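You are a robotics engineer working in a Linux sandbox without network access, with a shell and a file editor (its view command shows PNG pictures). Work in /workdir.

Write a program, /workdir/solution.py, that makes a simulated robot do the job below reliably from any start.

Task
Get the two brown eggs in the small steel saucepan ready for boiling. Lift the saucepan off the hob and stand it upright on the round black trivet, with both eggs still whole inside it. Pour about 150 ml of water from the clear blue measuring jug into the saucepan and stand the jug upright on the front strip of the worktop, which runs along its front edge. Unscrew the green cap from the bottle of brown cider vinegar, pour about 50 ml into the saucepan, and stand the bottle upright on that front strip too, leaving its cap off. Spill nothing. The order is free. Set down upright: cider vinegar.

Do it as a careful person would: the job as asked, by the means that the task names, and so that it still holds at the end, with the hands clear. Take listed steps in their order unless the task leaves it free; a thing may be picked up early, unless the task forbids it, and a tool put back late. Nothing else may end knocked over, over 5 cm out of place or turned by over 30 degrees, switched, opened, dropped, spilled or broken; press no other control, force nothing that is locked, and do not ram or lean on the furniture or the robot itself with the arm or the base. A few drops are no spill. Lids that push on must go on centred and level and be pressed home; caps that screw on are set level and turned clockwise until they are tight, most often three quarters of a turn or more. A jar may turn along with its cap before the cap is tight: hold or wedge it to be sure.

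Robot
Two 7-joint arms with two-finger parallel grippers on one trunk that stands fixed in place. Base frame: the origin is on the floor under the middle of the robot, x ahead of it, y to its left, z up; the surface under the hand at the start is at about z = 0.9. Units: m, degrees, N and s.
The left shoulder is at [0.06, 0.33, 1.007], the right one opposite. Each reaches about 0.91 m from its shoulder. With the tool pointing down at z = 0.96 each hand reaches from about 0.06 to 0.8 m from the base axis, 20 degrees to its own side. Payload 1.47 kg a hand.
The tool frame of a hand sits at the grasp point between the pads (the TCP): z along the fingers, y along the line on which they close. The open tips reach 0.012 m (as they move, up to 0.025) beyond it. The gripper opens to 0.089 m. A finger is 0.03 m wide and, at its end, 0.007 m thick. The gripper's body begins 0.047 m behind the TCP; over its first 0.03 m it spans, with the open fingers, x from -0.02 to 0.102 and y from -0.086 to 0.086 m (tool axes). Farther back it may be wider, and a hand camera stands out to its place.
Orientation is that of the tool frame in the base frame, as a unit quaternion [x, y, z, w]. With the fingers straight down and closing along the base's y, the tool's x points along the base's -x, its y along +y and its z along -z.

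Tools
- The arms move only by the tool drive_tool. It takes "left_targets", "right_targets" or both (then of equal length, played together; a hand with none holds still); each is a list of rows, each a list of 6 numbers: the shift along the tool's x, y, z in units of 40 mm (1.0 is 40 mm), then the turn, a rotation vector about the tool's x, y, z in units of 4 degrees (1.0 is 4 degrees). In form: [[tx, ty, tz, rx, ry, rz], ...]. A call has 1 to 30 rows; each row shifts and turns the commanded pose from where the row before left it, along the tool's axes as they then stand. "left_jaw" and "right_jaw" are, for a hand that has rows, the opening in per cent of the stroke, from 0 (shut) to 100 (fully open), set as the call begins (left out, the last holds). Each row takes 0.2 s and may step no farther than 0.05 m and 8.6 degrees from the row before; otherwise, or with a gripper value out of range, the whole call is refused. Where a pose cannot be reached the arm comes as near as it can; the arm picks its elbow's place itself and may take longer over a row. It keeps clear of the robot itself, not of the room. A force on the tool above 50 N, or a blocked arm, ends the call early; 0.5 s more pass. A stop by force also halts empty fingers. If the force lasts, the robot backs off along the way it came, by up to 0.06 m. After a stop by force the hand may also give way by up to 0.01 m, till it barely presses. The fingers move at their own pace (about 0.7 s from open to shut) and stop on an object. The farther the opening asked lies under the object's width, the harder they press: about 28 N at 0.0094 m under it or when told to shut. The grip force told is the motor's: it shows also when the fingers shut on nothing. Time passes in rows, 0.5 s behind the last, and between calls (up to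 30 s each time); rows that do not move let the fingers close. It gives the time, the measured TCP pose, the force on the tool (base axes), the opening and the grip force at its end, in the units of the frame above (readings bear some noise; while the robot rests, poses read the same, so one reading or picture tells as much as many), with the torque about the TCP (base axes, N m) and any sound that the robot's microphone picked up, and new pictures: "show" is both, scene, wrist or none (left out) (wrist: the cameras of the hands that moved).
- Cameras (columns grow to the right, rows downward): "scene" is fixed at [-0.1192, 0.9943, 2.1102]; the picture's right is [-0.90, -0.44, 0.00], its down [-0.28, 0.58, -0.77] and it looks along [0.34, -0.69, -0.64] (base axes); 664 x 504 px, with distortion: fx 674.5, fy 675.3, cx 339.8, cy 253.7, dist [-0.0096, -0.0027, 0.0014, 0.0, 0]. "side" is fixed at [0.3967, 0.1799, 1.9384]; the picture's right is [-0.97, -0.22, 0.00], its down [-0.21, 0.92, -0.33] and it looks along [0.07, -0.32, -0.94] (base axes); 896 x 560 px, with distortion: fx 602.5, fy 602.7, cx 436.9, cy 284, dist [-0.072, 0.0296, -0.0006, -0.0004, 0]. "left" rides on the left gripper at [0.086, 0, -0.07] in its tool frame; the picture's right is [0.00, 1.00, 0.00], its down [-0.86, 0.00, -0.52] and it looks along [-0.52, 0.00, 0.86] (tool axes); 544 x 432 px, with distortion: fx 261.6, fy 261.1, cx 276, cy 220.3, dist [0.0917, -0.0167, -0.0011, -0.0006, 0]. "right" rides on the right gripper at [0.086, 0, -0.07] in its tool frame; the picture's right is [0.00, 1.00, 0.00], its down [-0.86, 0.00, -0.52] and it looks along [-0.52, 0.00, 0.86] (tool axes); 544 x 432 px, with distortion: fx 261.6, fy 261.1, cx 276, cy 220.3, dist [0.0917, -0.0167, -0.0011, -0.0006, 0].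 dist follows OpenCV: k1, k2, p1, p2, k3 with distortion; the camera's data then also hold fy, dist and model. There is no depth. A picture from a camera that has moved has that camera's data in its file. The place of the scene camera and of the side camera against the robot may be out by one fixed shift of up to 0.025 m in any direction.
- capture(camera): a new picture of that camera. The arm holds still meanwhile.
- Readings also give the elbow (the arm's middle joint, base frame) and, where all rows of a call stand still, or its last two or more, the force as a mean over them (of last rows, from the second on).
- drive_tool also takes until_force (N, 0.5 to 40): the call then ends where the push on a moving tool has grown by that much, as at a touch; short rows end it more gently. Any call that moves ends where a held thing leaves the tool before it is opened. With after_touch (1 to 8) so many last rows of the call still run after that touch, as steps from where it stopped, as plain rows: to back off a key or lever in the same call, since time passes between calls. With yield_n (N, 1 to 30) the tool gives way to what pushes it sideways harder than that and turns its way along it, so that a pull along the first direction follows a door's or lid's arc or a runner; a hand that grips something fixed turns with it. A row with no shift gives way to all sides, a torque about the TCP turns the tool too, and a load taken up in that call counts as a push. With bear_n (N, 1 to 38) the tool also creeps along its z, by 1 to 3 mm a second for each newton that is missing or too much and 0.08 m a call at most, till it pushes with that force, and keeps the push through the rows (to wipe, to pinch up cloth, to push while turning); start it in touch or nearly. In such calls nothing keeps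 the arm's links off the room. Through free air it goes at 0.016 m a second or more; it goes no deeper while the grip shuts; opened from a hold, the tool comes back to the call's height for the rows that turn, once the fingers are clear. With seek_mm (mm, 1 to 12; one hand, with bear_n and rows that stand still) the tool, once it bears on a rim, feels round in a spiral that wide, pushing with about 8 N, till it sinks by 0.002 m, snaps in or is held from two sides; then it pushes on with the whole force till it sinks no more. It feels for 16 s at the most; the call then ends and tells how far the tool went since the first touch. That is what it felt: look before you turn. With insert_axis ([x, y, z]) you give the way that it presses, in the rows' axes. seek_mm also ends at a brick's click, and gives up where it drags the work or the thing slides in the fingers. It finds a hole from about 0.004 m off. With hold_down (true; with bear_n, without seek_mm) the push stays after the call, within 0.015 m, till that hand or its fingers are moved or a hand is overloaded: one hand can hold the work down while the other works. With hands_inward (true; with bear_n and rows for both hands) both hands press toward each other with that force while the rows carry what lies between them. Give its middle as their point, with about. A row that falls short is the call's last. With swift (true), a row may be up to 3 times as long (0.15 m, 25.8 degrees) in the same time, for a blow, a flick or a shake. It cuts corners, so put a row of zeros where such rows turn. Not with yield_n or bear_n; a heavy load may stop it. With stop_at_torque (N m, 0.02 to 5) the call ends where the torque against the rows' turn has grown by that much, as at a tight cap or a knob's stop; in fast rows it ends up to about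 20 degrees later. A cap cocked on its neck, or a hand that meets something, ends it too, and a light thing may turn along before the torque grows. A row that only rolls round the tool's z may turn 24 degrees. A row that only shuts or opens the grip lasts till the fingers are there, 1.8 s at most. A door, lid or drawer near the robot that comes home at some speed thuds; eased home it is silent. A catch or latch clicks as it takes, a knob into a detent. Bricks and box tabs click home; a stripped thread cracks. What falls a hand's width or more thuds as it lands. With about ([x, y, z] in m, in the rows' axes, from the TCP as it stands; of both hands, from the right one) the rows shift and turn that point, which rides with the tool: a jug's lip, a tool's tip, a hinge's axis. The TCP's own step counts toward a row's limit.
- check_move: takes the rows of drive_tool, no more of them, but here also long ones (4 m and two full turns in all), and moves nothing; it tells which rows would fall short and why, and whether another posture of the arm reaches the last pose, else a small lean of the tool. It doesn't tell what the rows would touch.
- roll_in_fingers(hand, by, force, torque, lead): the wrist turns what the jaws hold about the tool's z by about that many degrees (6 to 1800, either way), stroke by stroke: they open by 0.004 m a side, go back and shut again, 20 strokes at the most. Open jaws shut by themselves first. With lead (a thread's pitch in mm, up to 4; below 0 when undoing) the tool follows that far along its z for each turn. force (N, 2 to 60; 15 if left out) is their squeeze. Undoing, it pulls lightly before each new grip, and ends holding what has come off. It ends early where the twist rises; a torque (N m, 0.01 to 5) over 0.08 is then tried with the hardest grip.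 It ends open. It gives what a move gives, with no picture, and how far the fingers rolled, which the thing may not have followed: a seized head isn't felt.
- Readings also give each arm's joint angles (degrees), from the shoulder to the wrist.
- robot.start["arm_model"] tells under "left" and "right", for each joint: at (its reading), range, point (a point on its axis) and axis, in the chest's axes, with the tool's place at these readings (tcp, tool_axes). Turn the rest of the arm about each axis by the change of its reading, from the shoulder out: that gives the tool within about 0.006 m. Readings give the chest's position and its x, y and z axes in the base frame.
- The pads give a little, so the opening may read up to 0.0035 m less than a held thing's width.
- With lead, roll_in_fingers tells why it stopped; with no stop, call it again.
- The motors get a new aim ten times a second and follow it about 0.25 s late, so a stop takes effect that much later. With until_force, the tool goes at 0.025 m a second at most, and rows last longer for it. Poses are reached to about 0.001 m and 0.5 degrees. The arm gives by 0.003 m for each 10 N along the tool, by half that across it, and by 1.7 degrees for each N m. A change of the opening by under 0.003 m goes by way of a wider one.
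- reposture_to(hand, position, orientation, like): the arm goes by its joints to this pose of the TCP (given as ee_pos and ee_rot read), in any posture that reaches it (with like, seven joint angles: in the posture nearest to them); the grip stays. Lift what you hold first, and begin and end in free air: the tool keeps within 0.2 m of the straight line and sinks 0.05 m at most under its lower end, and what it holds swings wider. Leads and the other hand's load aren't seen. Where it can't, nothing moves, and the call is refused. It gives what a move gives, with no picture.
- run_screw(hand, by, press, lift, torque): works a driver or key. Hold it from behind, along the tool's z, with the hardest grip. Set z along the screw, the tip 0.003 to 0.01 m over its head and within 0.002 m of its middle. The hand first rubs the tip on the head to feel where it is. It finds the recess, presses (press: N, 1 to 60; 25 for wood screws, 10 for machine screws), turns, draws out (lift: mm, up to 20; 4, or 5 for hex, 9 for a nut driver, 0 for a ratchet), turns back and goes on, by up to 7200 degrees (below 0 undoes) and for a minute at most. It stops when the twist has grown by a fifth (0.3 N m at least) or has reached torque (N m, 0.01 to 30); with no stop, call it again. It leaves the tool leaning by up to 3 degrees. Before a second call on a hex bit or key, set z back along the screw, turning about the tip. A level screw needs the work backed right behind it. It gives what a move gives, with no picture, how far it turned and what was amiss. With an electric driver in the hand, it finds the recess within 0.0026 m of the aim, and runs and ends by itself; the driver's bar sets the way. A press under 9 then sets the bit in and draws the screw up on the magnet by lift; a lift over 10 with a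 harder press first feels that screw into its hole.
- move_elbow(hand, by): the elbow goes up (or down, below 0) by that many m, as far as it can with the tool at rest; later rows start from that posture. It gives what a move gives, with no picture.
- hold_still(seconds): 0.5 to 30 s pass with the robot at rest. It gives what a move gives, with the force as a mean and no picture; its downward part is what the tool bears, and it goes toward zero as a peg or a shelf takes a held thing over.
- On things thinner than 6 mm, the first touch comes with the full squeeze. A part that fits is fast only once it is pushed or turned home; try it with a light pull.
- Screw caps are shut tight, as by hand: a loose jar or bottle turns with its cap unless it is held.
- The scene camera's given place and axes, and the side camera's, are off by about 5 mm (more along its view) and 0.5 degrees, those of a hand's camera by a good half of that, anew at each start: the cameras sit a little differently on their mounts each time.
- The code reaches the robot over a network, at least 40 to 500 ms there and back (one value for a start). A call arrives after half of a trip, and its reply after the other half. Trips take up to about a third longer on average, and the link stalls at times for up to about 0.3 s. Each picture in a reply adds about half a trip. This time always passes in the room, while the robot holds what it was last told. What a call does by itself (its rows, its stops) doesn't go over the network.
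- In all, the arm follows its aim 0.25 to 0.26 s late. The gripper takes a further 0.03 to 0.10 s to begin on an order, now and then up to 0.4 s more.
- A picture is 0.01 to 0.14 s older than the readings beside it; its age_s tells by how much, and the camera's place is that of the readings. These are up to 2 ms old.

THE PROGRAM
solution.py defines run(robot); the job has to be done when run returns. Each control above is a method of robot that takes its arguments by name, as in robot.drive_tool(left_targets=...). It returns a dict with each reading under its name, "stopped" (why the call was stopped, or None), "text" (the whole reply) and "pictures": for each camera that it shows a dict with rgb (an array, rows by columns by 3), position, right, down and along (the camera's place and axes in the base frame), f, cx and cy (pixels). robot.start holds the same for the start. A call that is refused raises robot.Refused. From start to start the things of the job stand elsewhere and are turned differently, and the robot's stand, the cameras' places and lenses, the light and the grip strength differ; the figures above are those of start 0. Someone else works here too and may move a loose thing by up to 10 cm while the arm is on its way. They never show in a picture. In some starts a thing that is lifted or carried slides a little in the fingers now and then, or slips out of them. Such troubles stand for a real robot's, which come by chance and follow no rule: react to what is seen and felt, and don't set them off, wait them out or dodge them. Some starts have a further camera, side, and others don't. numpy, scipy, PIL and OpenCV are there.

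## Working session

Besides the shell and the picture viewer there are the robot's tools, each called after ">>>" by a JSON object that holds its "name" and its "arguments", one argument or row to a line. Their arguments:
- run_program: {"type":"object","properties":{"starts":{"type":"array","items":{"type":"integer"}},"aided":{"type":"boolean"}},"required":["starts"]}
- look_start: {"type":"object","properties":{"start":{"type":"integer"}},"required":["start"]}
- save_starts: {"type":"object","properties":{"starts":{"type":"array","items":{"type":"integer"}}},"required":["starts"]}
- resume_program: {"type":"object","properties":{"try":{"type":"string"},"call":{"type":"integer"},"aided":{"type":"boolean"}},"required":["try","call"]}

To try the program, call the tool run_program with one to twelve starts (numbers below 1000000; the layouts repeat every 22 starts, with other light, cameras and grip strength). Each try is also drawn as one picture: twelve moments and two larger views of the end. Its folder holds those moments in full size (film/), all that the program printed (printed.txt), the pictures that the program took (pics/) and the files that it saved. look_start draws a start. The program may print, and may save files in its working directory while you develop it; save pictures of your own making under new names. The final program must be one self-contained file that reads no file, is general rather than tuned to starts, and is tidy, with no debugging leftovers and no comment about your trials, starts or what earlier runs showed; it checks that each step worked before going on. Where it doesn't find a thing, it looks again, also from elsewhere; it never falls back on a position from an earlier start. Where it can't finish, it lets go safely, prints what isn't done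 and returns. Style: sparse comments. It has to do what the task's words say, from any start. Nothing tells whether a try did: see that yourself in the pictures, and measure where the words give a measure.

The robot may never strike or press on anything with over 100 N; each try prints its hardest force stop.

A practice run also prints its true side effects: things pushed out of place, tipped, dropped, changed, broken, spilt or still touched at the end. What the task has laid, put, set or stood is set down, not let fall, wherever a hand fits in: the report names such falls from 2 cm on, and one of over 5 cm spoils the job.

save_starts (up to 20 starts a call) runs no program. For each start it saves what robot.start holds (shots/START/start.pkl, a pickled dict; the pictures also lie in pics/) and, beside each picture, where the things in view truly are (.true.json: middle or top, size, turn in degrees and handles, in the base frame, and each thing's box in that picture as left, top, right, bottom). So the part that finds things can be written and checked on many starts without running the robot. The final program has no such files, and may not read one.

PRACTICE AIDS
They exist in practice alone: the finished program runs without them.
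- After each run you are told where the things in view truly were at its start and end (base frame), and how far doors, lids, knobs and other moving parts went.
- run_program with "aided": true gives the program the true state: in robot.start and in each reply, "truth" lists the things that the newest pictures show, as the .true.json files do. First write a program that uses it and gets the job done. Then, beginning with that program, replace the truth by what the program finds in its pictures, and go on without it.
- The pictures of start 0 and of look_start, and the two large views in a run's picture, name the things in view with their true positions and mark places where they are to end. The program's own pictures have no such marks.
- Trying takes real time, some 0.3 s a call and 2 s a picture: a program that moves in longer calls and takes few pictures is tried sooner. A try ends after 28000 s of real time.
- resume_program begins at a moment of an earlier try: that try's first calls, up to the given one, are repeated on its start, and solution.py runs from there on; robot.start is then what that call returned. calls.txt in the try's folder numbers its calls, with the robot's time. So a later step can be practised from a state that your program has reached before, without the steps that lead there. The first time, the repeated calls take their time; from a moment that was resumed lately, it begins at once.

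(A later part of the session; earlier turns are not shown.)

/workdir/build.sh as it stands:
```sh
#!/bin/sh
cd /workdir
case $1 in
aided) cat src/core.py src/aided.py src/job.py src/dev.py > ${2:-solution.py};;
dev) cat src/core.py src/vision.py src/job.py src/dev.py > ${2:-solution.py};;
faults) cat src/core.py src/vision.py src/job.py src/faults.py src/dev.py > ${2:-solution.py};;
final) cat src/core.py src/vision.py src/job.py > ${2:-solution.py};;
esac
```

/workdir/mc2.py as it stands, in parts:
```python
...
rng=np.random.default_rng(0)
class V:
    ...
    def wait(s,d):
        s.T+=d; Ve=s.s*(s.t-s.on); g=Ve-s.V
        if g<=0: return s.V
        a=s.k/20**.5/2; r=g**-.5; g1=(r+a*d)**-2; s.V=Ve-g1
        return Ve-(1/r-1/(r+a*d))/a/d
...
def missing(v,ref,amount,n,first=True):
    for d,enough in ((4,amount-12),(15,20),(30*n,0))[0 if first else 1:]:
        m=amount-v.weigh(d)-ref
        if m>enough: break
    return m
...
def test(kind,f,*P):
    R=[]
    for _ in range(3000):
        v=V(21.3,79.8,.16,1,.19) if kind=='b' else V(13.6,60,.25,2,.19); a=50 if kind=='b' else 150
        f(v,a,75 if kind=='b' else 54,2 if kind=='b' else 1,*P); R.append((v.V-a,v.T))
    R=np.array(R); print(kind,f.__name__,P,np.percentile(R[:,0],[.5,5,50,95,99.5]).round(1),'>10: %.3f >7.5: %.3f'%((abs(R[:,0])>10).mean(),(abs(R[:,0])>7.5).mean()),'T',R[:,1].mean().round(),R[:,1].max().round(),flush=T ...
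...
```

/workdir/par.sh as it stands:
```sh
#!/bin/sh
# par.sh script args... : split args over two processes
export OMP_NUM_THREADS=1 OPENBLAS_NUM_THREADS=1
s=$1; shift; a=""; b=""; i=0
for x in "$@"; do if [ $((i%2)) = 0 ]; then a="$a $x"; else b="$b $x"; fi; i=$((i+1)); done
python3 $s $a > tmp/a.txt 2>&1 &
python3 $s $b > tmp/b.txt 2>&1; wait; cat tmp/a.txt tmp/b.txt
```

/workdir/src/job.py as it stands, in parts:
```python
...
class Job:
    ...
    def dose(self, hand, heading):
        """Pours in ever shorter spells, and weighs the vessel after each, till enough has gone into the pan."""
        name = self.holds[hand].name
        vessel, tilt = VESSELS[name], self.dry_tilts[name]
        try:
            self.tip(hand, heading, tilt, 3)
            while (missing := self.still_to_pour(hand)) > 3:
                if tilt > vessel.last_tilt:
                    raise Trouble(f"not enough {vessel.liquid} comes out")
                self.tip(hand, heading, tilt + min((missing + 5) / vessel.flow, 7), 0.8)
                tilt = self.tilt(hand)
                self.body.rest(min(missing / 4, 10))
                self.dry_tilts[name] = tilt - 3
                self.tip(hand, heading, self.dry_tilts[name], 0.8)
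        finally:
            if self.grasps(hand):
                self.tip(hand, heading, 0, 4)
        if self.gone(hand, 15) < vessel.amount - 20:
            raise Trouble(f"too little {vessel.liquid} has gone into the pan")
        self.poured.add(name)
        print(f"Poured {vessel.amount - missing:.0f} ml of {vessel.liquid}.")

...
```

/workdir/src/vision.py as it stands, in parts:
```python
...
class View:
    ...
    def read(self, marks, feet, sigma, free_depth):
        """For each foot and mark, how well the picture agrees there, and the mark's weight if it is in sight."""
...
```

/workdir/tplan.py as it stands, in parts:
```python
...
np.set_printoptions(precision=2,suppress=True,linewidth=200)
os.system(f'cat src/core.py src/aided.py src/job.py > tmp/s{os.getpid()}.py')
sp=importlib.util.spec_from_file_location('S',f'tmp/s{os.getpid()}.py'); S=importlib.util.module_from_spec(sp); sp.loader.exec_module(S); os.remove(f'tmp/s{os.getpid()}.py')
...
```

```bash
cd /workdir && cat > mc4.py <<'E'
from mc2 import *
def tip(s,t,swing=.8):
    t0=s.t; t1=t-np.sign(t-t0)*s.bias+rng.normal(0,.2); rows=abs(t-t0)/swing; rows=np.ceil(rows+min(4,rows))
    for u in(.25,.75): s.t=t0+(t1-t0)*u; s.wait(rows*.1)
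    s.t=t1; s.wait(.9)
V.tip=tip
def dose(v,amount,dry,n,flow,least,cap):
    v.bias=rng.uniform(0,.4)
    ref=rng.normal(0,15/np.sqrt(30*(n+1))); v.tip(dry,3); t=dry
    while (m:=missing(v,ref,amount,n))>3 and v.T<20000:
        step=min((m+5)/flow,7); v.tip(t+step); t=max(v.t,t+least*step) if cap else t+least*step; v.wait(min(m/4,10)); v.tip(t-3)
for k,flow in(('b',45),('j',18)):
    for least,cap in((-100,1),(0,1),(.3,1),(.5,1),(.7,1),(1,0),(.7,0)): test(k,dose,flow,least,cap)
E
OMP_NUM_THREADS=1 timeout 500 python3 mc4.py
```

```text
b dose (45, -100, 1) [-11.7  -8.4  -2.8   2.2   5.4] >10: 0.021 >7.5: 0.079 T 1730.0 20088.0
b dose (45, 0, 1) [-8.2 -6.3 -2.3  2.4  5.5] >10: 0.001 >7.5: 0.015 T 663.0 2936.0
b dose (45, 0.3, 1) [-8.4 -6.2 -2.   2.6  5.8] >10: 0.001 >7.5: 0.016 T 579.0 1381.0
b dose (45, 0.5, 1) [-7.8 -5.7 -1.6  2.7  5.2] >10: 0.000 >7.5: 0.009 T 538.0 1086.0
b dose (45, 0.7, 1) [-8.1 -5.6 -1.3  3.3  6.4] >10: 0.001 >7.5: 0.010 T 490.0 840.0
b dose (45, 1, 0) [-7.9 -5.2 -0.7  4.3  8.3] >10: 0.002 >7.5: 0.015 T 397.0 738.0
b dose (45, 0.7, 0) [-8.2 -6.  -1.7  2.8  5.7] >10: 0.001 >7.5: 0.014 T 596.0 993.0
j dose (18, -100, 1) [-8.6 -5.9 -0.5  5.4  9. ] >10: 0.005 >7.5: 0.031 T 228.0 476.0
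j dose (18, 0, 1) [-9.3 -6.2 -0.5  5.6  9.9] >10: 0.007 >7.5: 0.038 T 227.0 589.0
j dose (18, 0.3, 1) [-9.2 -6.1 -0.4  5.5  9.4] >10: 0.006 >7.5: 0.036 T 225.0 493.0
j dose (18, 0.5, 1) [-9.3 -6.  -0.1  5.6  8.7] >10: 0.005 >7.5: 0.028 T 225.0 421.0
j dose (18, 0.7, 1) [-8.8 -5.9 -0.1  6.1  9.6] >10: 0.006 >7.5: 0.037 T 224.0 394.0
j dose (18, 1, 0) [-8.2 -5.2  1.   7.9 11.7] >10: 0.017 >7.5: 0.069 T 196.0 322.0
j dose (18, 0.7, 0) [-9.1 -6.6 -0.9  5.2  8.6] >10: 0.005 >7.5: 0.039 T 344.0 553.0
```

```bash
cd /workdir && python3 - <<'E'
p='src/job.py'; s=open(p).read()
old='''                self.tip(hand, heading, tilt + min((missing + 5) / vessel.flow, 7), 0.8)
                tilt = self.tilt(hand)
'''
new='''                step = min((missing + 5) / vessel.flow, 7)
                self.tip(hand, heading, tilt + step, 0.8)
                # The arm may stop a little short; each spell must be steeper than the last all the same.
                tilt = max(self.tilt(hand), tilt + 0.7 * step)
'''
assert old in s; open(p,'w').write(s.replace(old,new))
E
time ./par.sh tplan.py 2 20 5 17 | cut -c1-250; time PART=0 ./par.sh tfork.py 6 19 | cut -c1-200 | tail -20
```

```text
2  ok sim 1075 cpu 19 r:bottle h75 >None c0.9 | l:cap h-70 >None c1.9 | r:pan h5 >165 c2.0 | r:jug80 h95 >120 c1.6 | !Poured 150 ml of water. | l:bottle h-101 >300 c3.4 | !Poured 50 ml of vinegar. []
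5  ok sim 1082 cpu 17 r:bottle h22 >None c2.0 | l:cap h-70 >None c1.9 | l:pan h4 >195 c2.1 | r:jug80 h-173 >120 c3.5 | !Poured 150 ml of water. | l:bottle h-64 >300 c2.8 | !Poured 50 ml of vinegar. []
20  ok sim 1107 cpu 34 r:bottle h67 >None c1.7 | l:cap h-70 >None c1.9 | l:pan h4 >195 c1.5 | r:jug80 h62 >None c0.5 | r:jug36 h90 >45 c2.7 | !Poured 150 ml of water. | l:bottle h-62 >320 c2.7 | !Poured 50 ml of vinegar. []
17  ok sim 1105 cpu 30 r:bottle h87 >None c0.8 | l:cap h-70 >None c1.7 | l:pan h4 >195 c1.2 | r:jug80 h-34 >None c0.5 | r:jug80 h95 >120 c2.4 | !Poured 150 ml of water. | l:bottle h-57 >340 c2.6 | !Poured 50 ml of vinegar. []
  ok 62 release<set_down<stand_on_strip<pour
  ok 63 release<set_down<stand_on_strip<pour
  ok 64 enter<enter_any<stand_by<stand_on_strip<pour
  ok 65 enter<take<pour
  ok 66 take<pour
  ok 67 go_exactly<close_on<take<pour
  ok 68 close_on<take<pour
  ok 69 jaw<take<pour
  ok 70 lift<pour
  ok 71 carry<pour
  ok 72 tip<dose<pour
  ok 73 tip<dose<pour
  ok 74 tip<dose<pour
  ok 89 tip<dose<pour
  ok 90 carry<stand_on_strip<pour
  ok 91 lower<set_down<stand_on_strip<pour
  ok 92 jaw<release<set_down<stand_on_strip<pour
  ok 93 release<set_down<stand_on_strip<pour
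  ok 94 release<set_down<stand_on_strip<pour
  ok 95 enter<enter_any<stand_by<stand_on_strip<pour
real	1m4.632s
user	1m39.787s
sys	0m1.284s

real	1m35.377s
user	3m2.427s
sys	0m2.588s
```

```bash
cd /workdir && cat src/vision.py
```

```text
# ---------------------------------------------------------------- pictures

def blur(image, sigma):
    return cv2.GaussianBlur(image, (0, 0), sigma)


def slopes(image):
    return [cv2.Sobel(image, cv2.CV_32F, *order, scale=1 / 8) for order in ((1, 0), (0, 1))]


def ramp(values, low, high):
    return np.clip((values - low) / (high - low), 0, 1)


class View:
    """A hand camera's picture, undistorted, as maps of edges and colours at any blur."""

    def __init__(self, picture):
        self.lens = np.array([[picture["f"], 0, picture["cx"]], [0, picture["fy"], picture["cy"]], [0, 0, 1]])
        self.size = picture["rgb"].shape[1::-1]
        distortion, rgb = np.array(picture["dist"], float), picture["rgb"].astype(np.float32)
        source = cv2.initUndistortRectifyMap(self.lens, distortion, None, self.lens, self.size, cv2.CV_32FC2)[0]
        rgb = cv2.remap(rgb, source, None, cv2.INTER_LINEAR, borderMode=cv2.BORDER_REPLICATE)
        self.logs = np.log(blur(rgb, 0.8) + 10)
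        inside = np.all((source > 2) & (source < np.subtract(self.size, 3)), -1)
        self.free_depth = np.where(inside, 9, 0).astype(np.float32)
        camera = shift(*picture["position"])
        camera[:3, :3] = np.transpose([picture["right"], picture["down"], picture["along"]])
        self.eye, self.to_camera = camera[:3, 3], np.linalg.inv(camera)
        self.maps = {}

    def pixels(self, in_camera):
        return in_camera[..., :2] / np.maximum(in_camera[..., 2:], 0.01) * np.diag(self.lens)[:2] + self.lens[:2, 2]

    def cover(self, free_depth, points):
        """Marks what lies behind the convex body that these points span as hidden."""
        in_camera = carried(self.to_camera, points)
        if in_camera[:, 2].min() > 0.01:
            hull = cv2.convexHull(np.int32(self.pixels(in_camera)))
            mask = cv2.fillConvexPoly(np.zeros(free_depth.shape, np.uint8), hull, 1)
            np.minimum(free_depth, in_camera[:, 2].mean(), out=free_depth, where=mask > 0)

    def map(self, cue, sigma):
        if (cue, sigma) not in self.maps:
            self.maps[cue, sigma] = self.make_map(cue, sigma)
        return self.maps[cue, sigma]

    def make_map(self, cue, sigma):
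        """Edges give twice their direction, and steps in colour their direction, as complex numbers up to 1."""
        red, green, blue = np.moveaxis(self.logs, -1, 0)
        if cue == "edge":
            u, v = slopes(self.logs)
            uu, vv, uv = (blur((a * b).mean(-1), sigma) for a, b in ((u, u), (v, v), (u, v)))
            return (uu - vv + 2j * uv) / (0.5 * (uu + vv + blur(uu + vv, 2 * sigma)) + 0.0003 / sigma)
        if cue == "green":
            return blur(ramp(green - np.maximum(red, blue), 0.1, 0.35), sigma)
        if cue == "orange":
            return blur(ramp(red - green, 0.3, 0.55) * ramp(green - blue, 0.05, 0.25), sigma)
        level, faint = {"bluer": (blue - red, 0.04), "darker": (-green, 0.1),
                        "greener": (green - np.maximum(red, blue), 0.06)}[cue]
        u, v = slopes(blur(level, sigma) * (sigma ** 2 + 1) ** 0.5)
        power = u * u + v * v
        return -(u + 1j * v) / np.sqrt(0.5 * (power + blur(power, 2 * sigma)) + faint ** 2)

    def read(self, marks, feet, sigma, free_depth):
        """For each foot and mark, how well the picture agrees there, and the mark's weight if it is in sight."""
        to_camera = self.to_camera @ feet
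        in_camera = carried(to_camera, marks.points)
        u, v = np.moveaxis(np.clip(self.pixels(in_camera), 0, np.subtract(self.size, 1.001)), -1, 0)
        field, i, j = self.map(marks.cue, sigma), v.astype(int), u.astype(int)
        a, b = v - i, u - j
        values = ((1 - a) * ((1 - b) * field[i, j] + b * field[i, j + 1])
                  + a * ((1 - b) * field[i + 1, j] + b * field[i + 1, j + 1]))
        if marks.normals is not None:
            normals = marks.normals @ np.swapaxes(to_camera[:, :3, :3], 1, 2)
            across = normals[..., 0] - 1j * normals[..., 1]
            values = (values * (across / (np.abs(across) + 1e-12)) ** (2 if marks.cue == "edge" else 1)).real
        return values, marks.weights * ((in_camera[..., 2] > 0.02) & (in_camera[..., 2] < free_depth[i, j]))


# ---------------------------------------------------------------- how the things look

# Points in a thing's own frame where a cue should show, with the outward normals of the planes of sight.
# Eyes are the camera's places in that frame, one for each pose that is tried.
Marks = namedtuple("Marks", "cue points normals weights")


def loop(eyes, points):
    tangents = np.roll(points, -1, 0) - np.roll(points, 1, 0)
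    return points, np.cross(tangents, eyes[:, None] - points), np.ones((len(eyes), len(points)))


def wall_end(eyes, points, slope, facing):
    """The part of a wall's round end where that wall faces the eye, or where it does not."""
    points, normals, _ = loop(eyes, points)
    outward = points * (1, 1, 0) / np.hypot(points[:, :1], points[:, 1:2]) - slope * UP
    return points, normals, 1.0 * ((np.sum(outward * (eyes[:, None] - points), -1) > 0) == facing)


def flanks(eyes, low, high, count):
    """Both sides of a cone's outline; low and high are (height, radius)."""
    heights, radii = np.linspace(low, high, 2 * count + 1)[1::2].T
    slope = (high[1] - low[1]) / (high[0] - low[0])
    cosine = (low[1] + slope * (eyes[:, 2:] - low[0])) / (np.hypot(eyes[:, :1], eyes[:, 1:2]) + 1e-9)
    angles = np.arctan2(eyes[:, 1:2], eyes[:, :1]) + np.arccos(np.clip(cosine, -1, 1)) * np.repeat([1, -1], count)
    spokes = way(np.degrees(angles))
    points = spokes * np.tile(radii, 2)[:, None] + np.outer(np.tile(heights, 2), UP)
    return points, spokes - slope * UP, np.repeat(1.0 * (np.abs(cosine) < 1), 2 * count, 1)


def bar(eyes, middle, half_width, half_thickness):
    """Both sides of a bar that runs through these points in the xz plane."""
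    normals = np.cross(np.gradient(middle, axis=0), eyes[:, None] - middle)
    normals /= np.linalg.norm(normals, axis=-1, keepdims=True)
    offsets = normals * np.linalg.norm(normals * (half_thickness, half_width, half_thickness), axis=-1, keepdims=True)
    points = np.hstack([middle + offsets, middle - offsets])
    return points, np.hstack([normals, -normals]), np.ones(points.shape[:2])


def joined(*parts):
    points, normals, weights = zip(*parts)
    points = [np.broadcast_to(p, n.shape) for p, n in zip(points, normals)]
    return np.hstack(points), np.hstack(normals), np.hstack(weights)


def outline(eyes, low, high, around, along, rim=None):
    slope = (high[1] - low[1]) / (high[0] - low[0])
    rim = ring(high[1], high[0], around) if rim is None else rim
    return joined(wall_end(eyes, ring(low[1], low[0], around), slope, True), flanks(eyes, low, high, along),
                  wall_end(eyes, rim, slope, False))


def patch(eyes, points):
    return points, None, np.ones((len(eyes), len(points)))


# Each look is a list of (importance, agreement that counts as full, marks).
# Handles and spouts are part of it only where the pose's turn is tried too.

def trivet_look(eyes, turned):
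    return [(2, 1, Marks("darker", *outline(eyes, (0, 0.093), (0.018, 0.091), 40, 1))),
            (1, 1, Marks("edge", *loop(eyes, ring(0.087, 0.014, 40))))]


def pan_look(eyes, turned):
    opening = np.vstack([ring(radius, PAN_HEIGHT, count) for radius, count in ((0.012, 3), (0.035, 10), (0.058, 16))])
    wall = joined(wall_end(eyes, ring(0.069, 0.006, 24), 0, True), flanks(eyes, (0.01, 0.072), (0.075, 0.072), 3))
    look = [(4, 1, Marks("edge", *loop(eyes, ring(0.0725, PAN_HEIGHT, 40)))), (0.5, 1, Marks("edge", *wall)),
            (1.5, 0.08, Marks("orange", *patch(eyes, opening)))]
    if turned:
        look.append((2, 1, Marks("edge", *bar(eyes, pan_handle(np.linspace(0.095, 0.22, 14)), 0.0105, 0.005))))
    return look


JUG_HANDLE = np.array([(x, 0, 0.13) for x in (0.067, 0.073, 0.079, 0.085)] + [(0.092, 0, 0.124)]
                      + [(0.095, 0, z) for z in np.linspace(0.113, 0.04, 7)])


def jug_look(eyes, turned):
    rim = ring(0.0592, 0, 40)
    if turned:
        rim /= np.cos(np.radians(np.maximum(35 - np.abs(np.arange(0, 360, 9) - 180), 0)))[:, None]
    rim += JUG_HEIGHT * UP
    edge = outline(eyes, (0.002, JUG_FOOT), (JUG_HEIGHT, JUG_RADIUS), 32, 8, rim)
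    look = [(3, 1, Marks("bluer", *edge)), (1, 1, Marks("edge", *edge)), (1, 1, Marks("edge", *loop(eyes, rim)))]
    if turned:
        handle = bar(eyes, JUG_HANDLE, 0.011, 0.006)
        look += [(1.2, 1, Marks("bluer", *handle)), (0.6, 1, Marks("edge", *handle))]
    return look


def bottle_look(eyes):
    body = joined(flanks(eyes, (0.005, 0.0318), (0.137, 0.0318), 9), wall_end(eyes, ring(0.031, 0.003, 16), 0, True))
    vinegar = joined(flanks(eyes, (0.105, 0.0318), (0.125, 0.0318), 4),
                     wall_end(eyes, ring(0.0315, 0.118, 16), 0, True))
    shoulder = joined(loop(eyes, ring(0.0305, 0.135, 16)), flanks(eyes, (0.14, 0.031), (0.2, 0.0135), 5))
    return [(2, 1, Marks("edge", *body)), (0.8, 1, Marks("darker", *vinegar)), (0.8, 1, Marks("edge", *shoulder))]


def closure_look(eyes, turned):
    return [(2, 1, Marks("greener", *outline(eyes, (0.213, 0.0155), (0.235, 0.0155), 16, 3))),
            (1, 0.8, Marks("green", *patch(eyes, ring(0.008, 0.228, 6))))]


def capped_bottle_look(eyes, turned):
    return bottle_look(eyes) + closure_look(eyes, turned)


def open_bottle_look(eyes, turned):
    band = ring(0.0145, 0.215, 16)
    neck = joined(loop(eyes, band), loop(eyes, ring(0.012, BOTTLE_HEIGHT, 12)),
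                  flanks(eyes, (0.2, 0.0135), (BOTTLE_HEIGHT, 0.0135), 3))
    return bottle_look(eyes) + [(1, 1, Marks("edge", *neck)), (0.8, 0.3, Marks("green", *patch(eyes, band)))]


def cap_look(eyes, turned):
    return [(2, 1, Marks("greener", *outline(eyes, (0.001, CAP_RADIUS), (CAP_HEIGHT - 0.001, CAP_RADIUS), 16, 2))),
            (1, 0.8, Marks("green", *patch(eyes, ring(0.008, CAP_HEIGHT / 2, 6))))]


# ---------------------------------------------------------------- finding

CHANCE = 0.2
LEAST_AGREEMENT = {"trivet": 0.42, "pan": 0.6, "jug": 0.5, "bottle": 0.44, "cap": 0.6}
OPAQUE = {"pan": lathe(((0, 0.07), (PAN_HEIGHT, PAN_RADIUS)), 2), "bottle": lathe(BOTTLE_PROFILE[:2], 2)}
BALL = np.vstack([ring(np.cos(a), np.sin(a), 8) for a in np.radians([-75, -40, 0, 40, 75])])
HOB_LINES = (0.277, 0.293)
Match = namedtuple("Match", "sure score agreement sight foot")


def best_match(matches):
    return max(matches, key=lambda match: (match.sure, match.score))


class Search:
    """Matches one thing's look against some views."""

    def __init__(self, room, name, views, look=None):
        self.room, self.name, self.views = room, name, views
        self.look = look or {"trivet": trivet_look, "pan": pan_look, "jug": jug_look, "cap": cap_look,
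                             "bottle": capped_bottle_look if room.capped else open_bottle_look}[name]
        self.free_depths = [view.free_depth.copy() for view in views]
        for other in OPAQUE.keys() & room.things.keys() - {name}:
            for view, free_depth in zip(views, self.free_depths):
                view.cover(free_depth, carried(room.things[other], OPAQUE[other]))

    def feet(self, places):
        """Poses from rows of x, y and yaw, each on what lies there."""
        feet = np.tile(shift(z=WORKTOP), (len(places), 1, 1))
        feet[:, :3, 0], feet[:, :3, 1], feet[:, :2, 3] = way(places[:, 2]), way(places[:, 2] + 90), places[:, :2]
        if self.name == "pan":
            trivet = self.room.things.get("trivet", shift(9))
            feet[np.linalg.norm(places[:, :2] - trivet[:2, 3], axis=1) < TRIVET_RADIUS, 2, 3] = TRIVET_TOP
            feet[places[:, 0] > self.room.edge + 0.35, 2, 3] = HOB_TOP
        return feet

    def judge(self, feet, step, turned):
        """For each pose, the agreement beyond chance and the share of the look in sight, summed over the views."""
        scores, sight = np.zeros(len(feet)), np.full(len(feet), 1e-9)
        for view, free_depth in zip(self.views, self.free_depths):
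            eyes = np.einsum("ni,nij->nj", view.eye - feet[:, :3, 3], feet[:, :3, :3])
            reach = max(np.linalg.norm(eyes - 0.1 * UP, axis=1).min(), 0.15)
            sigma = int(np.clip(round(0.5 * view.lens[0, 0] * step / reach), 1, 8))
            look = self.look(eyes, turned)
            total = sum(importance for importance, _, _ in look)
            for importance, full, marks in look:
                values, weights = view.read(marks, feet, sigma, free_depth)
                seen = weights.sum(1) + 1e-9
                share = importance / total * seen / np.maximum(marks.weights.sum(1), 1)
                scores += share * (np.minimum((values * weights).sum(1) / seen / full, 1) - CHANCE)
                sight += share
        return scores, sight

    def best_of(self, places, step, turned):
        return places[self.judge(self.feet(places), step, turned)[0].argmax()]

    def climb(self, place, step, turned, times=2):
        near = range(-2, 3)
        around = np.array(sorted(product(near, near, near if turned else [0]), key=np.linalg.norm))
        for _ in range(times):
            place = self.best_of(place + around * (step, step, 500 * step), step, turned)
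        return place

    def view_by_view(self):
        """No two cameras quite agree, so the fine fits are made for each view by itself."""
        return [Search(self.room, self.name, [view], self.look) for view in self.views]

    def with_handle(self, place):
        """The place, turned so that the handle fits."""
        spins = np.outer(np.arange(0, 360, 2), (0, 0, 1))
        scores = sum(single.judge(self.feet(single.climb(place, 0.003, False) + spins), 0.004, True)[0]
                     for single in self.view_by_view())
        return place + spins[scores.argmax()]

    def fit(self, place):
        turned = self.name in HANDLED
        place = self.climb(self.climb(place, 0.003, turned), 0.001, turned)
        (score,), (sight,) = self.judge(self.feet(place[None]), 0.003, turned)
        return place, score, sight

    def settle(self, place, trust=0.0):
        """The match within about 0.015 m of this place."""
        places, scores, sights = zip(*(single.fit(place) for single in self.view_by_view()))
        foot = self.feet(np.average(places, 0, np.maximum(scores, 1e-3) ** 2)[None])[0]
        score, sight = sum(scores), sum(sights)
        agreement = CHANCE + score / sight
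        return Match(sight > 0.35 and agreement + trust > LEAST_AGREEMENT[self.name], score, agreement, sight, foot)

    def within(self, xs, ys, trust=0.0):
        step = 0.007 if self.name in ("bottle", "cap") else 0.01
        grid = np.stack(np.meshgrid(np.arange(*xs, step), np.arange(*ys, step), [0]), -1)[:, :, 0]
        places = grid.reshape(-1, 3)
        batches = np.array_split(places, 1 + len(places) // 2500)
        scores = np.hstack([self.judge(self.feet(batch), step, False)[0] for batch in batches])
        if self.name != "pan":
            scores[self.room.gap_to_things(places, THINGS[THINGS.index(self.name):]) < 0.01] = -1
        peaks = np.flatnonzero(scores == cv2.dilate(scores.reshape(grid.shape[:2]), np.ones((5, 5))).ravel())
        matches = []
        for place in places[peaks[np.argsort(-scores[peaks])[:6]]]:
            place = self.climb(place, 0.004, False, 1)
            matches.append(self.settle(self.with_handle(place) if self.name in HANDLED else place, trust))
        return best_match(matches)

    def as_before(self):
        foot = self.room.things[self.name]
        return self.settle(np.r_[foot[:2, 3], yaw_of(foot)], 0.05)

    def nearby(self):
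        x, y = self.room.things[self.name][:2, 3]
        return self.within((max(x - 0.13, self.room.edge), x + 0.131), (y - 0.13, y + 0.131))

    def anywhere(self):
        """The saucepan is also sought farther back, and more strictly, since bowls look rather like it."""
        depth, trust = (0.7, -0.12) if self.name == "pan" else (0.32, 0.0)
        return self.within((self.room.edge + 0.01, self.room.edge + depth), (-0.75, 0.75), trust)

    def unless_as_before(self, match):
        """The match at the place last noted, unless this one is better: the farther off, the more so."""
        if self.name not in self.room.things:
            return match
        before = self.as_before()
        credit = np.interp(distance(match.foot, before.foot), (0.005, 0.01, 0.13, 0.2), (1, 0.8, 0.8, 0.55))
        return match if match.sure and credit * match.score > before.score else before


def line_strengths(views, xs):
    """How clearly a line along y shows at each x, at the worktop's height."""
    ys = np.arange(-0.7, 0.7, 0.01)
    points, feet = np.outer(ys, (0, 1, 0)), np.array([shift(x, 0, WORKTOP) for x in xs])
    total, seen = np.zeros(len(xs)), np.full(len(xs), 20.0)
    for view in views:
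        normals = np.cross((0, 1, 0), view.eye - feet[:, None, :3, 3] - points)
        values, weights = view.read(Marks("edge", points, normals, np.ones(len(ys))), feet, 1, view.free_depth)
        total += (values * weights).sum(1)
        seen += weights.sum(1)
    return total / seen


class Eyes:
    """Finds the worktop's edge and the things in the hand cameras' pictures, and notes them in the room."""

    def __init__(self, body, room):
        self.body, self.room = body, room

    def take(self, hand):
        """A new view, with the robot's own fingers and its other arm marked as hiding what lies behind."""
        view = View(self.body.picture(hand))
        tool, half = self.body.pose(hand), self.body.width(hand) / 2
        for side in (1, -1):
            pad = product((-0.017, 0.017), (half - 0.002, half + 0.012), (-0.03, 0.027 - 0.25 * half))
            link = product((-0.02, 0.02), (half, half + 0.028), (-0.035, -0.008 - 0.25 * half))
            base = product((-0.02, 0.02), (0.03, 0.09), (-0.05, -0.045))
            for corners in (list(pad), [*link, *base]):
                view.cover(view.free_depth, carried(tool, np.multiply(corners, (1, side, 1))))
        palm = product((-0.02, 0.036), (-0.07, 0.07), (-0.05, -0.048))
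        view.cover(view.free_depth, carried(tool, np.array(list(palm))))
        for centre, radius in zip(self.body.spheres(OTHER[hand]), ARM_RADII):
            view.cover(view.free_depth, centre + radius * BALL)
        return view

    def note(self, name, match):
        if match.sure:
            self.room.things[name] = match.foot
        return match.sure

    def find_edge(self, views):
        """The worktop's edge is the line that has the hob's front behind it."""
        xs = np.arange(0.12, 0.48, 0.002)
        scores = np.mean([line_strengths(views, xs + depth) for depth in (0, *HOB_LINES)], 0)
        if scores.max() > 0.35:
            self.room.edge = xs[scores.argmax()]
        return self.room.edge is not None

    def find_all(self, views):
        """Tells what it could not find."""
        if not self.find_edge(views):
            return ["worktop"]
        missing = []
        for name in THINGS:
            if name != "cap" or not self.room.capped:
                search = Search(self.room, name, views)
                if not self.note(name, search.unless_as_before(search.anywhere())):
                    missing.append(name)
        return [name for name in missing if name != "cap"]

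    def find(self, name, view):
        search = Search(self.room, name, [view])
        return self.note(name, best_match([search.nearby(), search.as_before()]))

    def sees_change(self, name, view, tolerance):
        """Whether a view, poor as it may be, speaks clearly against the place noted for a thing."""
        search = Search(self.room, name, [view])
        match = search.unless_as_before(search.nearby())
        off = distance(match.foot, self.room.things[name])
        return match.sight > 0.35 and (match.agreement < 0.3 or off > tolerance)

    def centre_on_cap(self, views):
        """The views differ by a turn about the bottle. The camera's own error turns along, and so drops out."""
        matches = [Search(self.room, "bottle", [view], closure_look).as_before() for view in views]
        if not all(match.sure for match in matches):
            return False
        turns = [turn("z", bearing(view.to_camera[0, :3]))[:2, :2] for view in views]
        terms = np.vstack([np.hstack([np.eye(2), spin]) for spin in turns])
        solution = np.linalg.solve(terms, np.hstack([match.foot[:2, 3] for match in matches]))
        self.room.things["bottle"] = standing(solution[:2], WORKTOP)
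        return True
```

```bash
cd /workdir && grep -v "^  ok" tmp/a.txt tmp/b.txt | cut -c1-200; grep -c "^  ok" tmp/a.txt tmp/b.txt; ./build.sh final && awk 'length > 120' solution.py | wc -l && python3 -c "import solution" && cp solution.py tmp/final_v13.py && rm -rf tmp/src_v13 && cp -r src tmp/src_v13 && md5sum solution.py && df -h /workdir | tail -1; for s in 926 927 929 934 935 936 937 938 939 940 941 943; do echo -n "$((s%22)) "; done
```

```text
tmp/a.txt:layout 6
tmp/b.txt:layout 19
tmp/a.txt:66
tmp/b.txt:66
0
6a98a6943a19175069e3e84e3a791ce9  solution.py
/dev/vda        252G  2.2G   79G   3% /
2 3 5 10 11 12 13 14 15 16 17 19 
```

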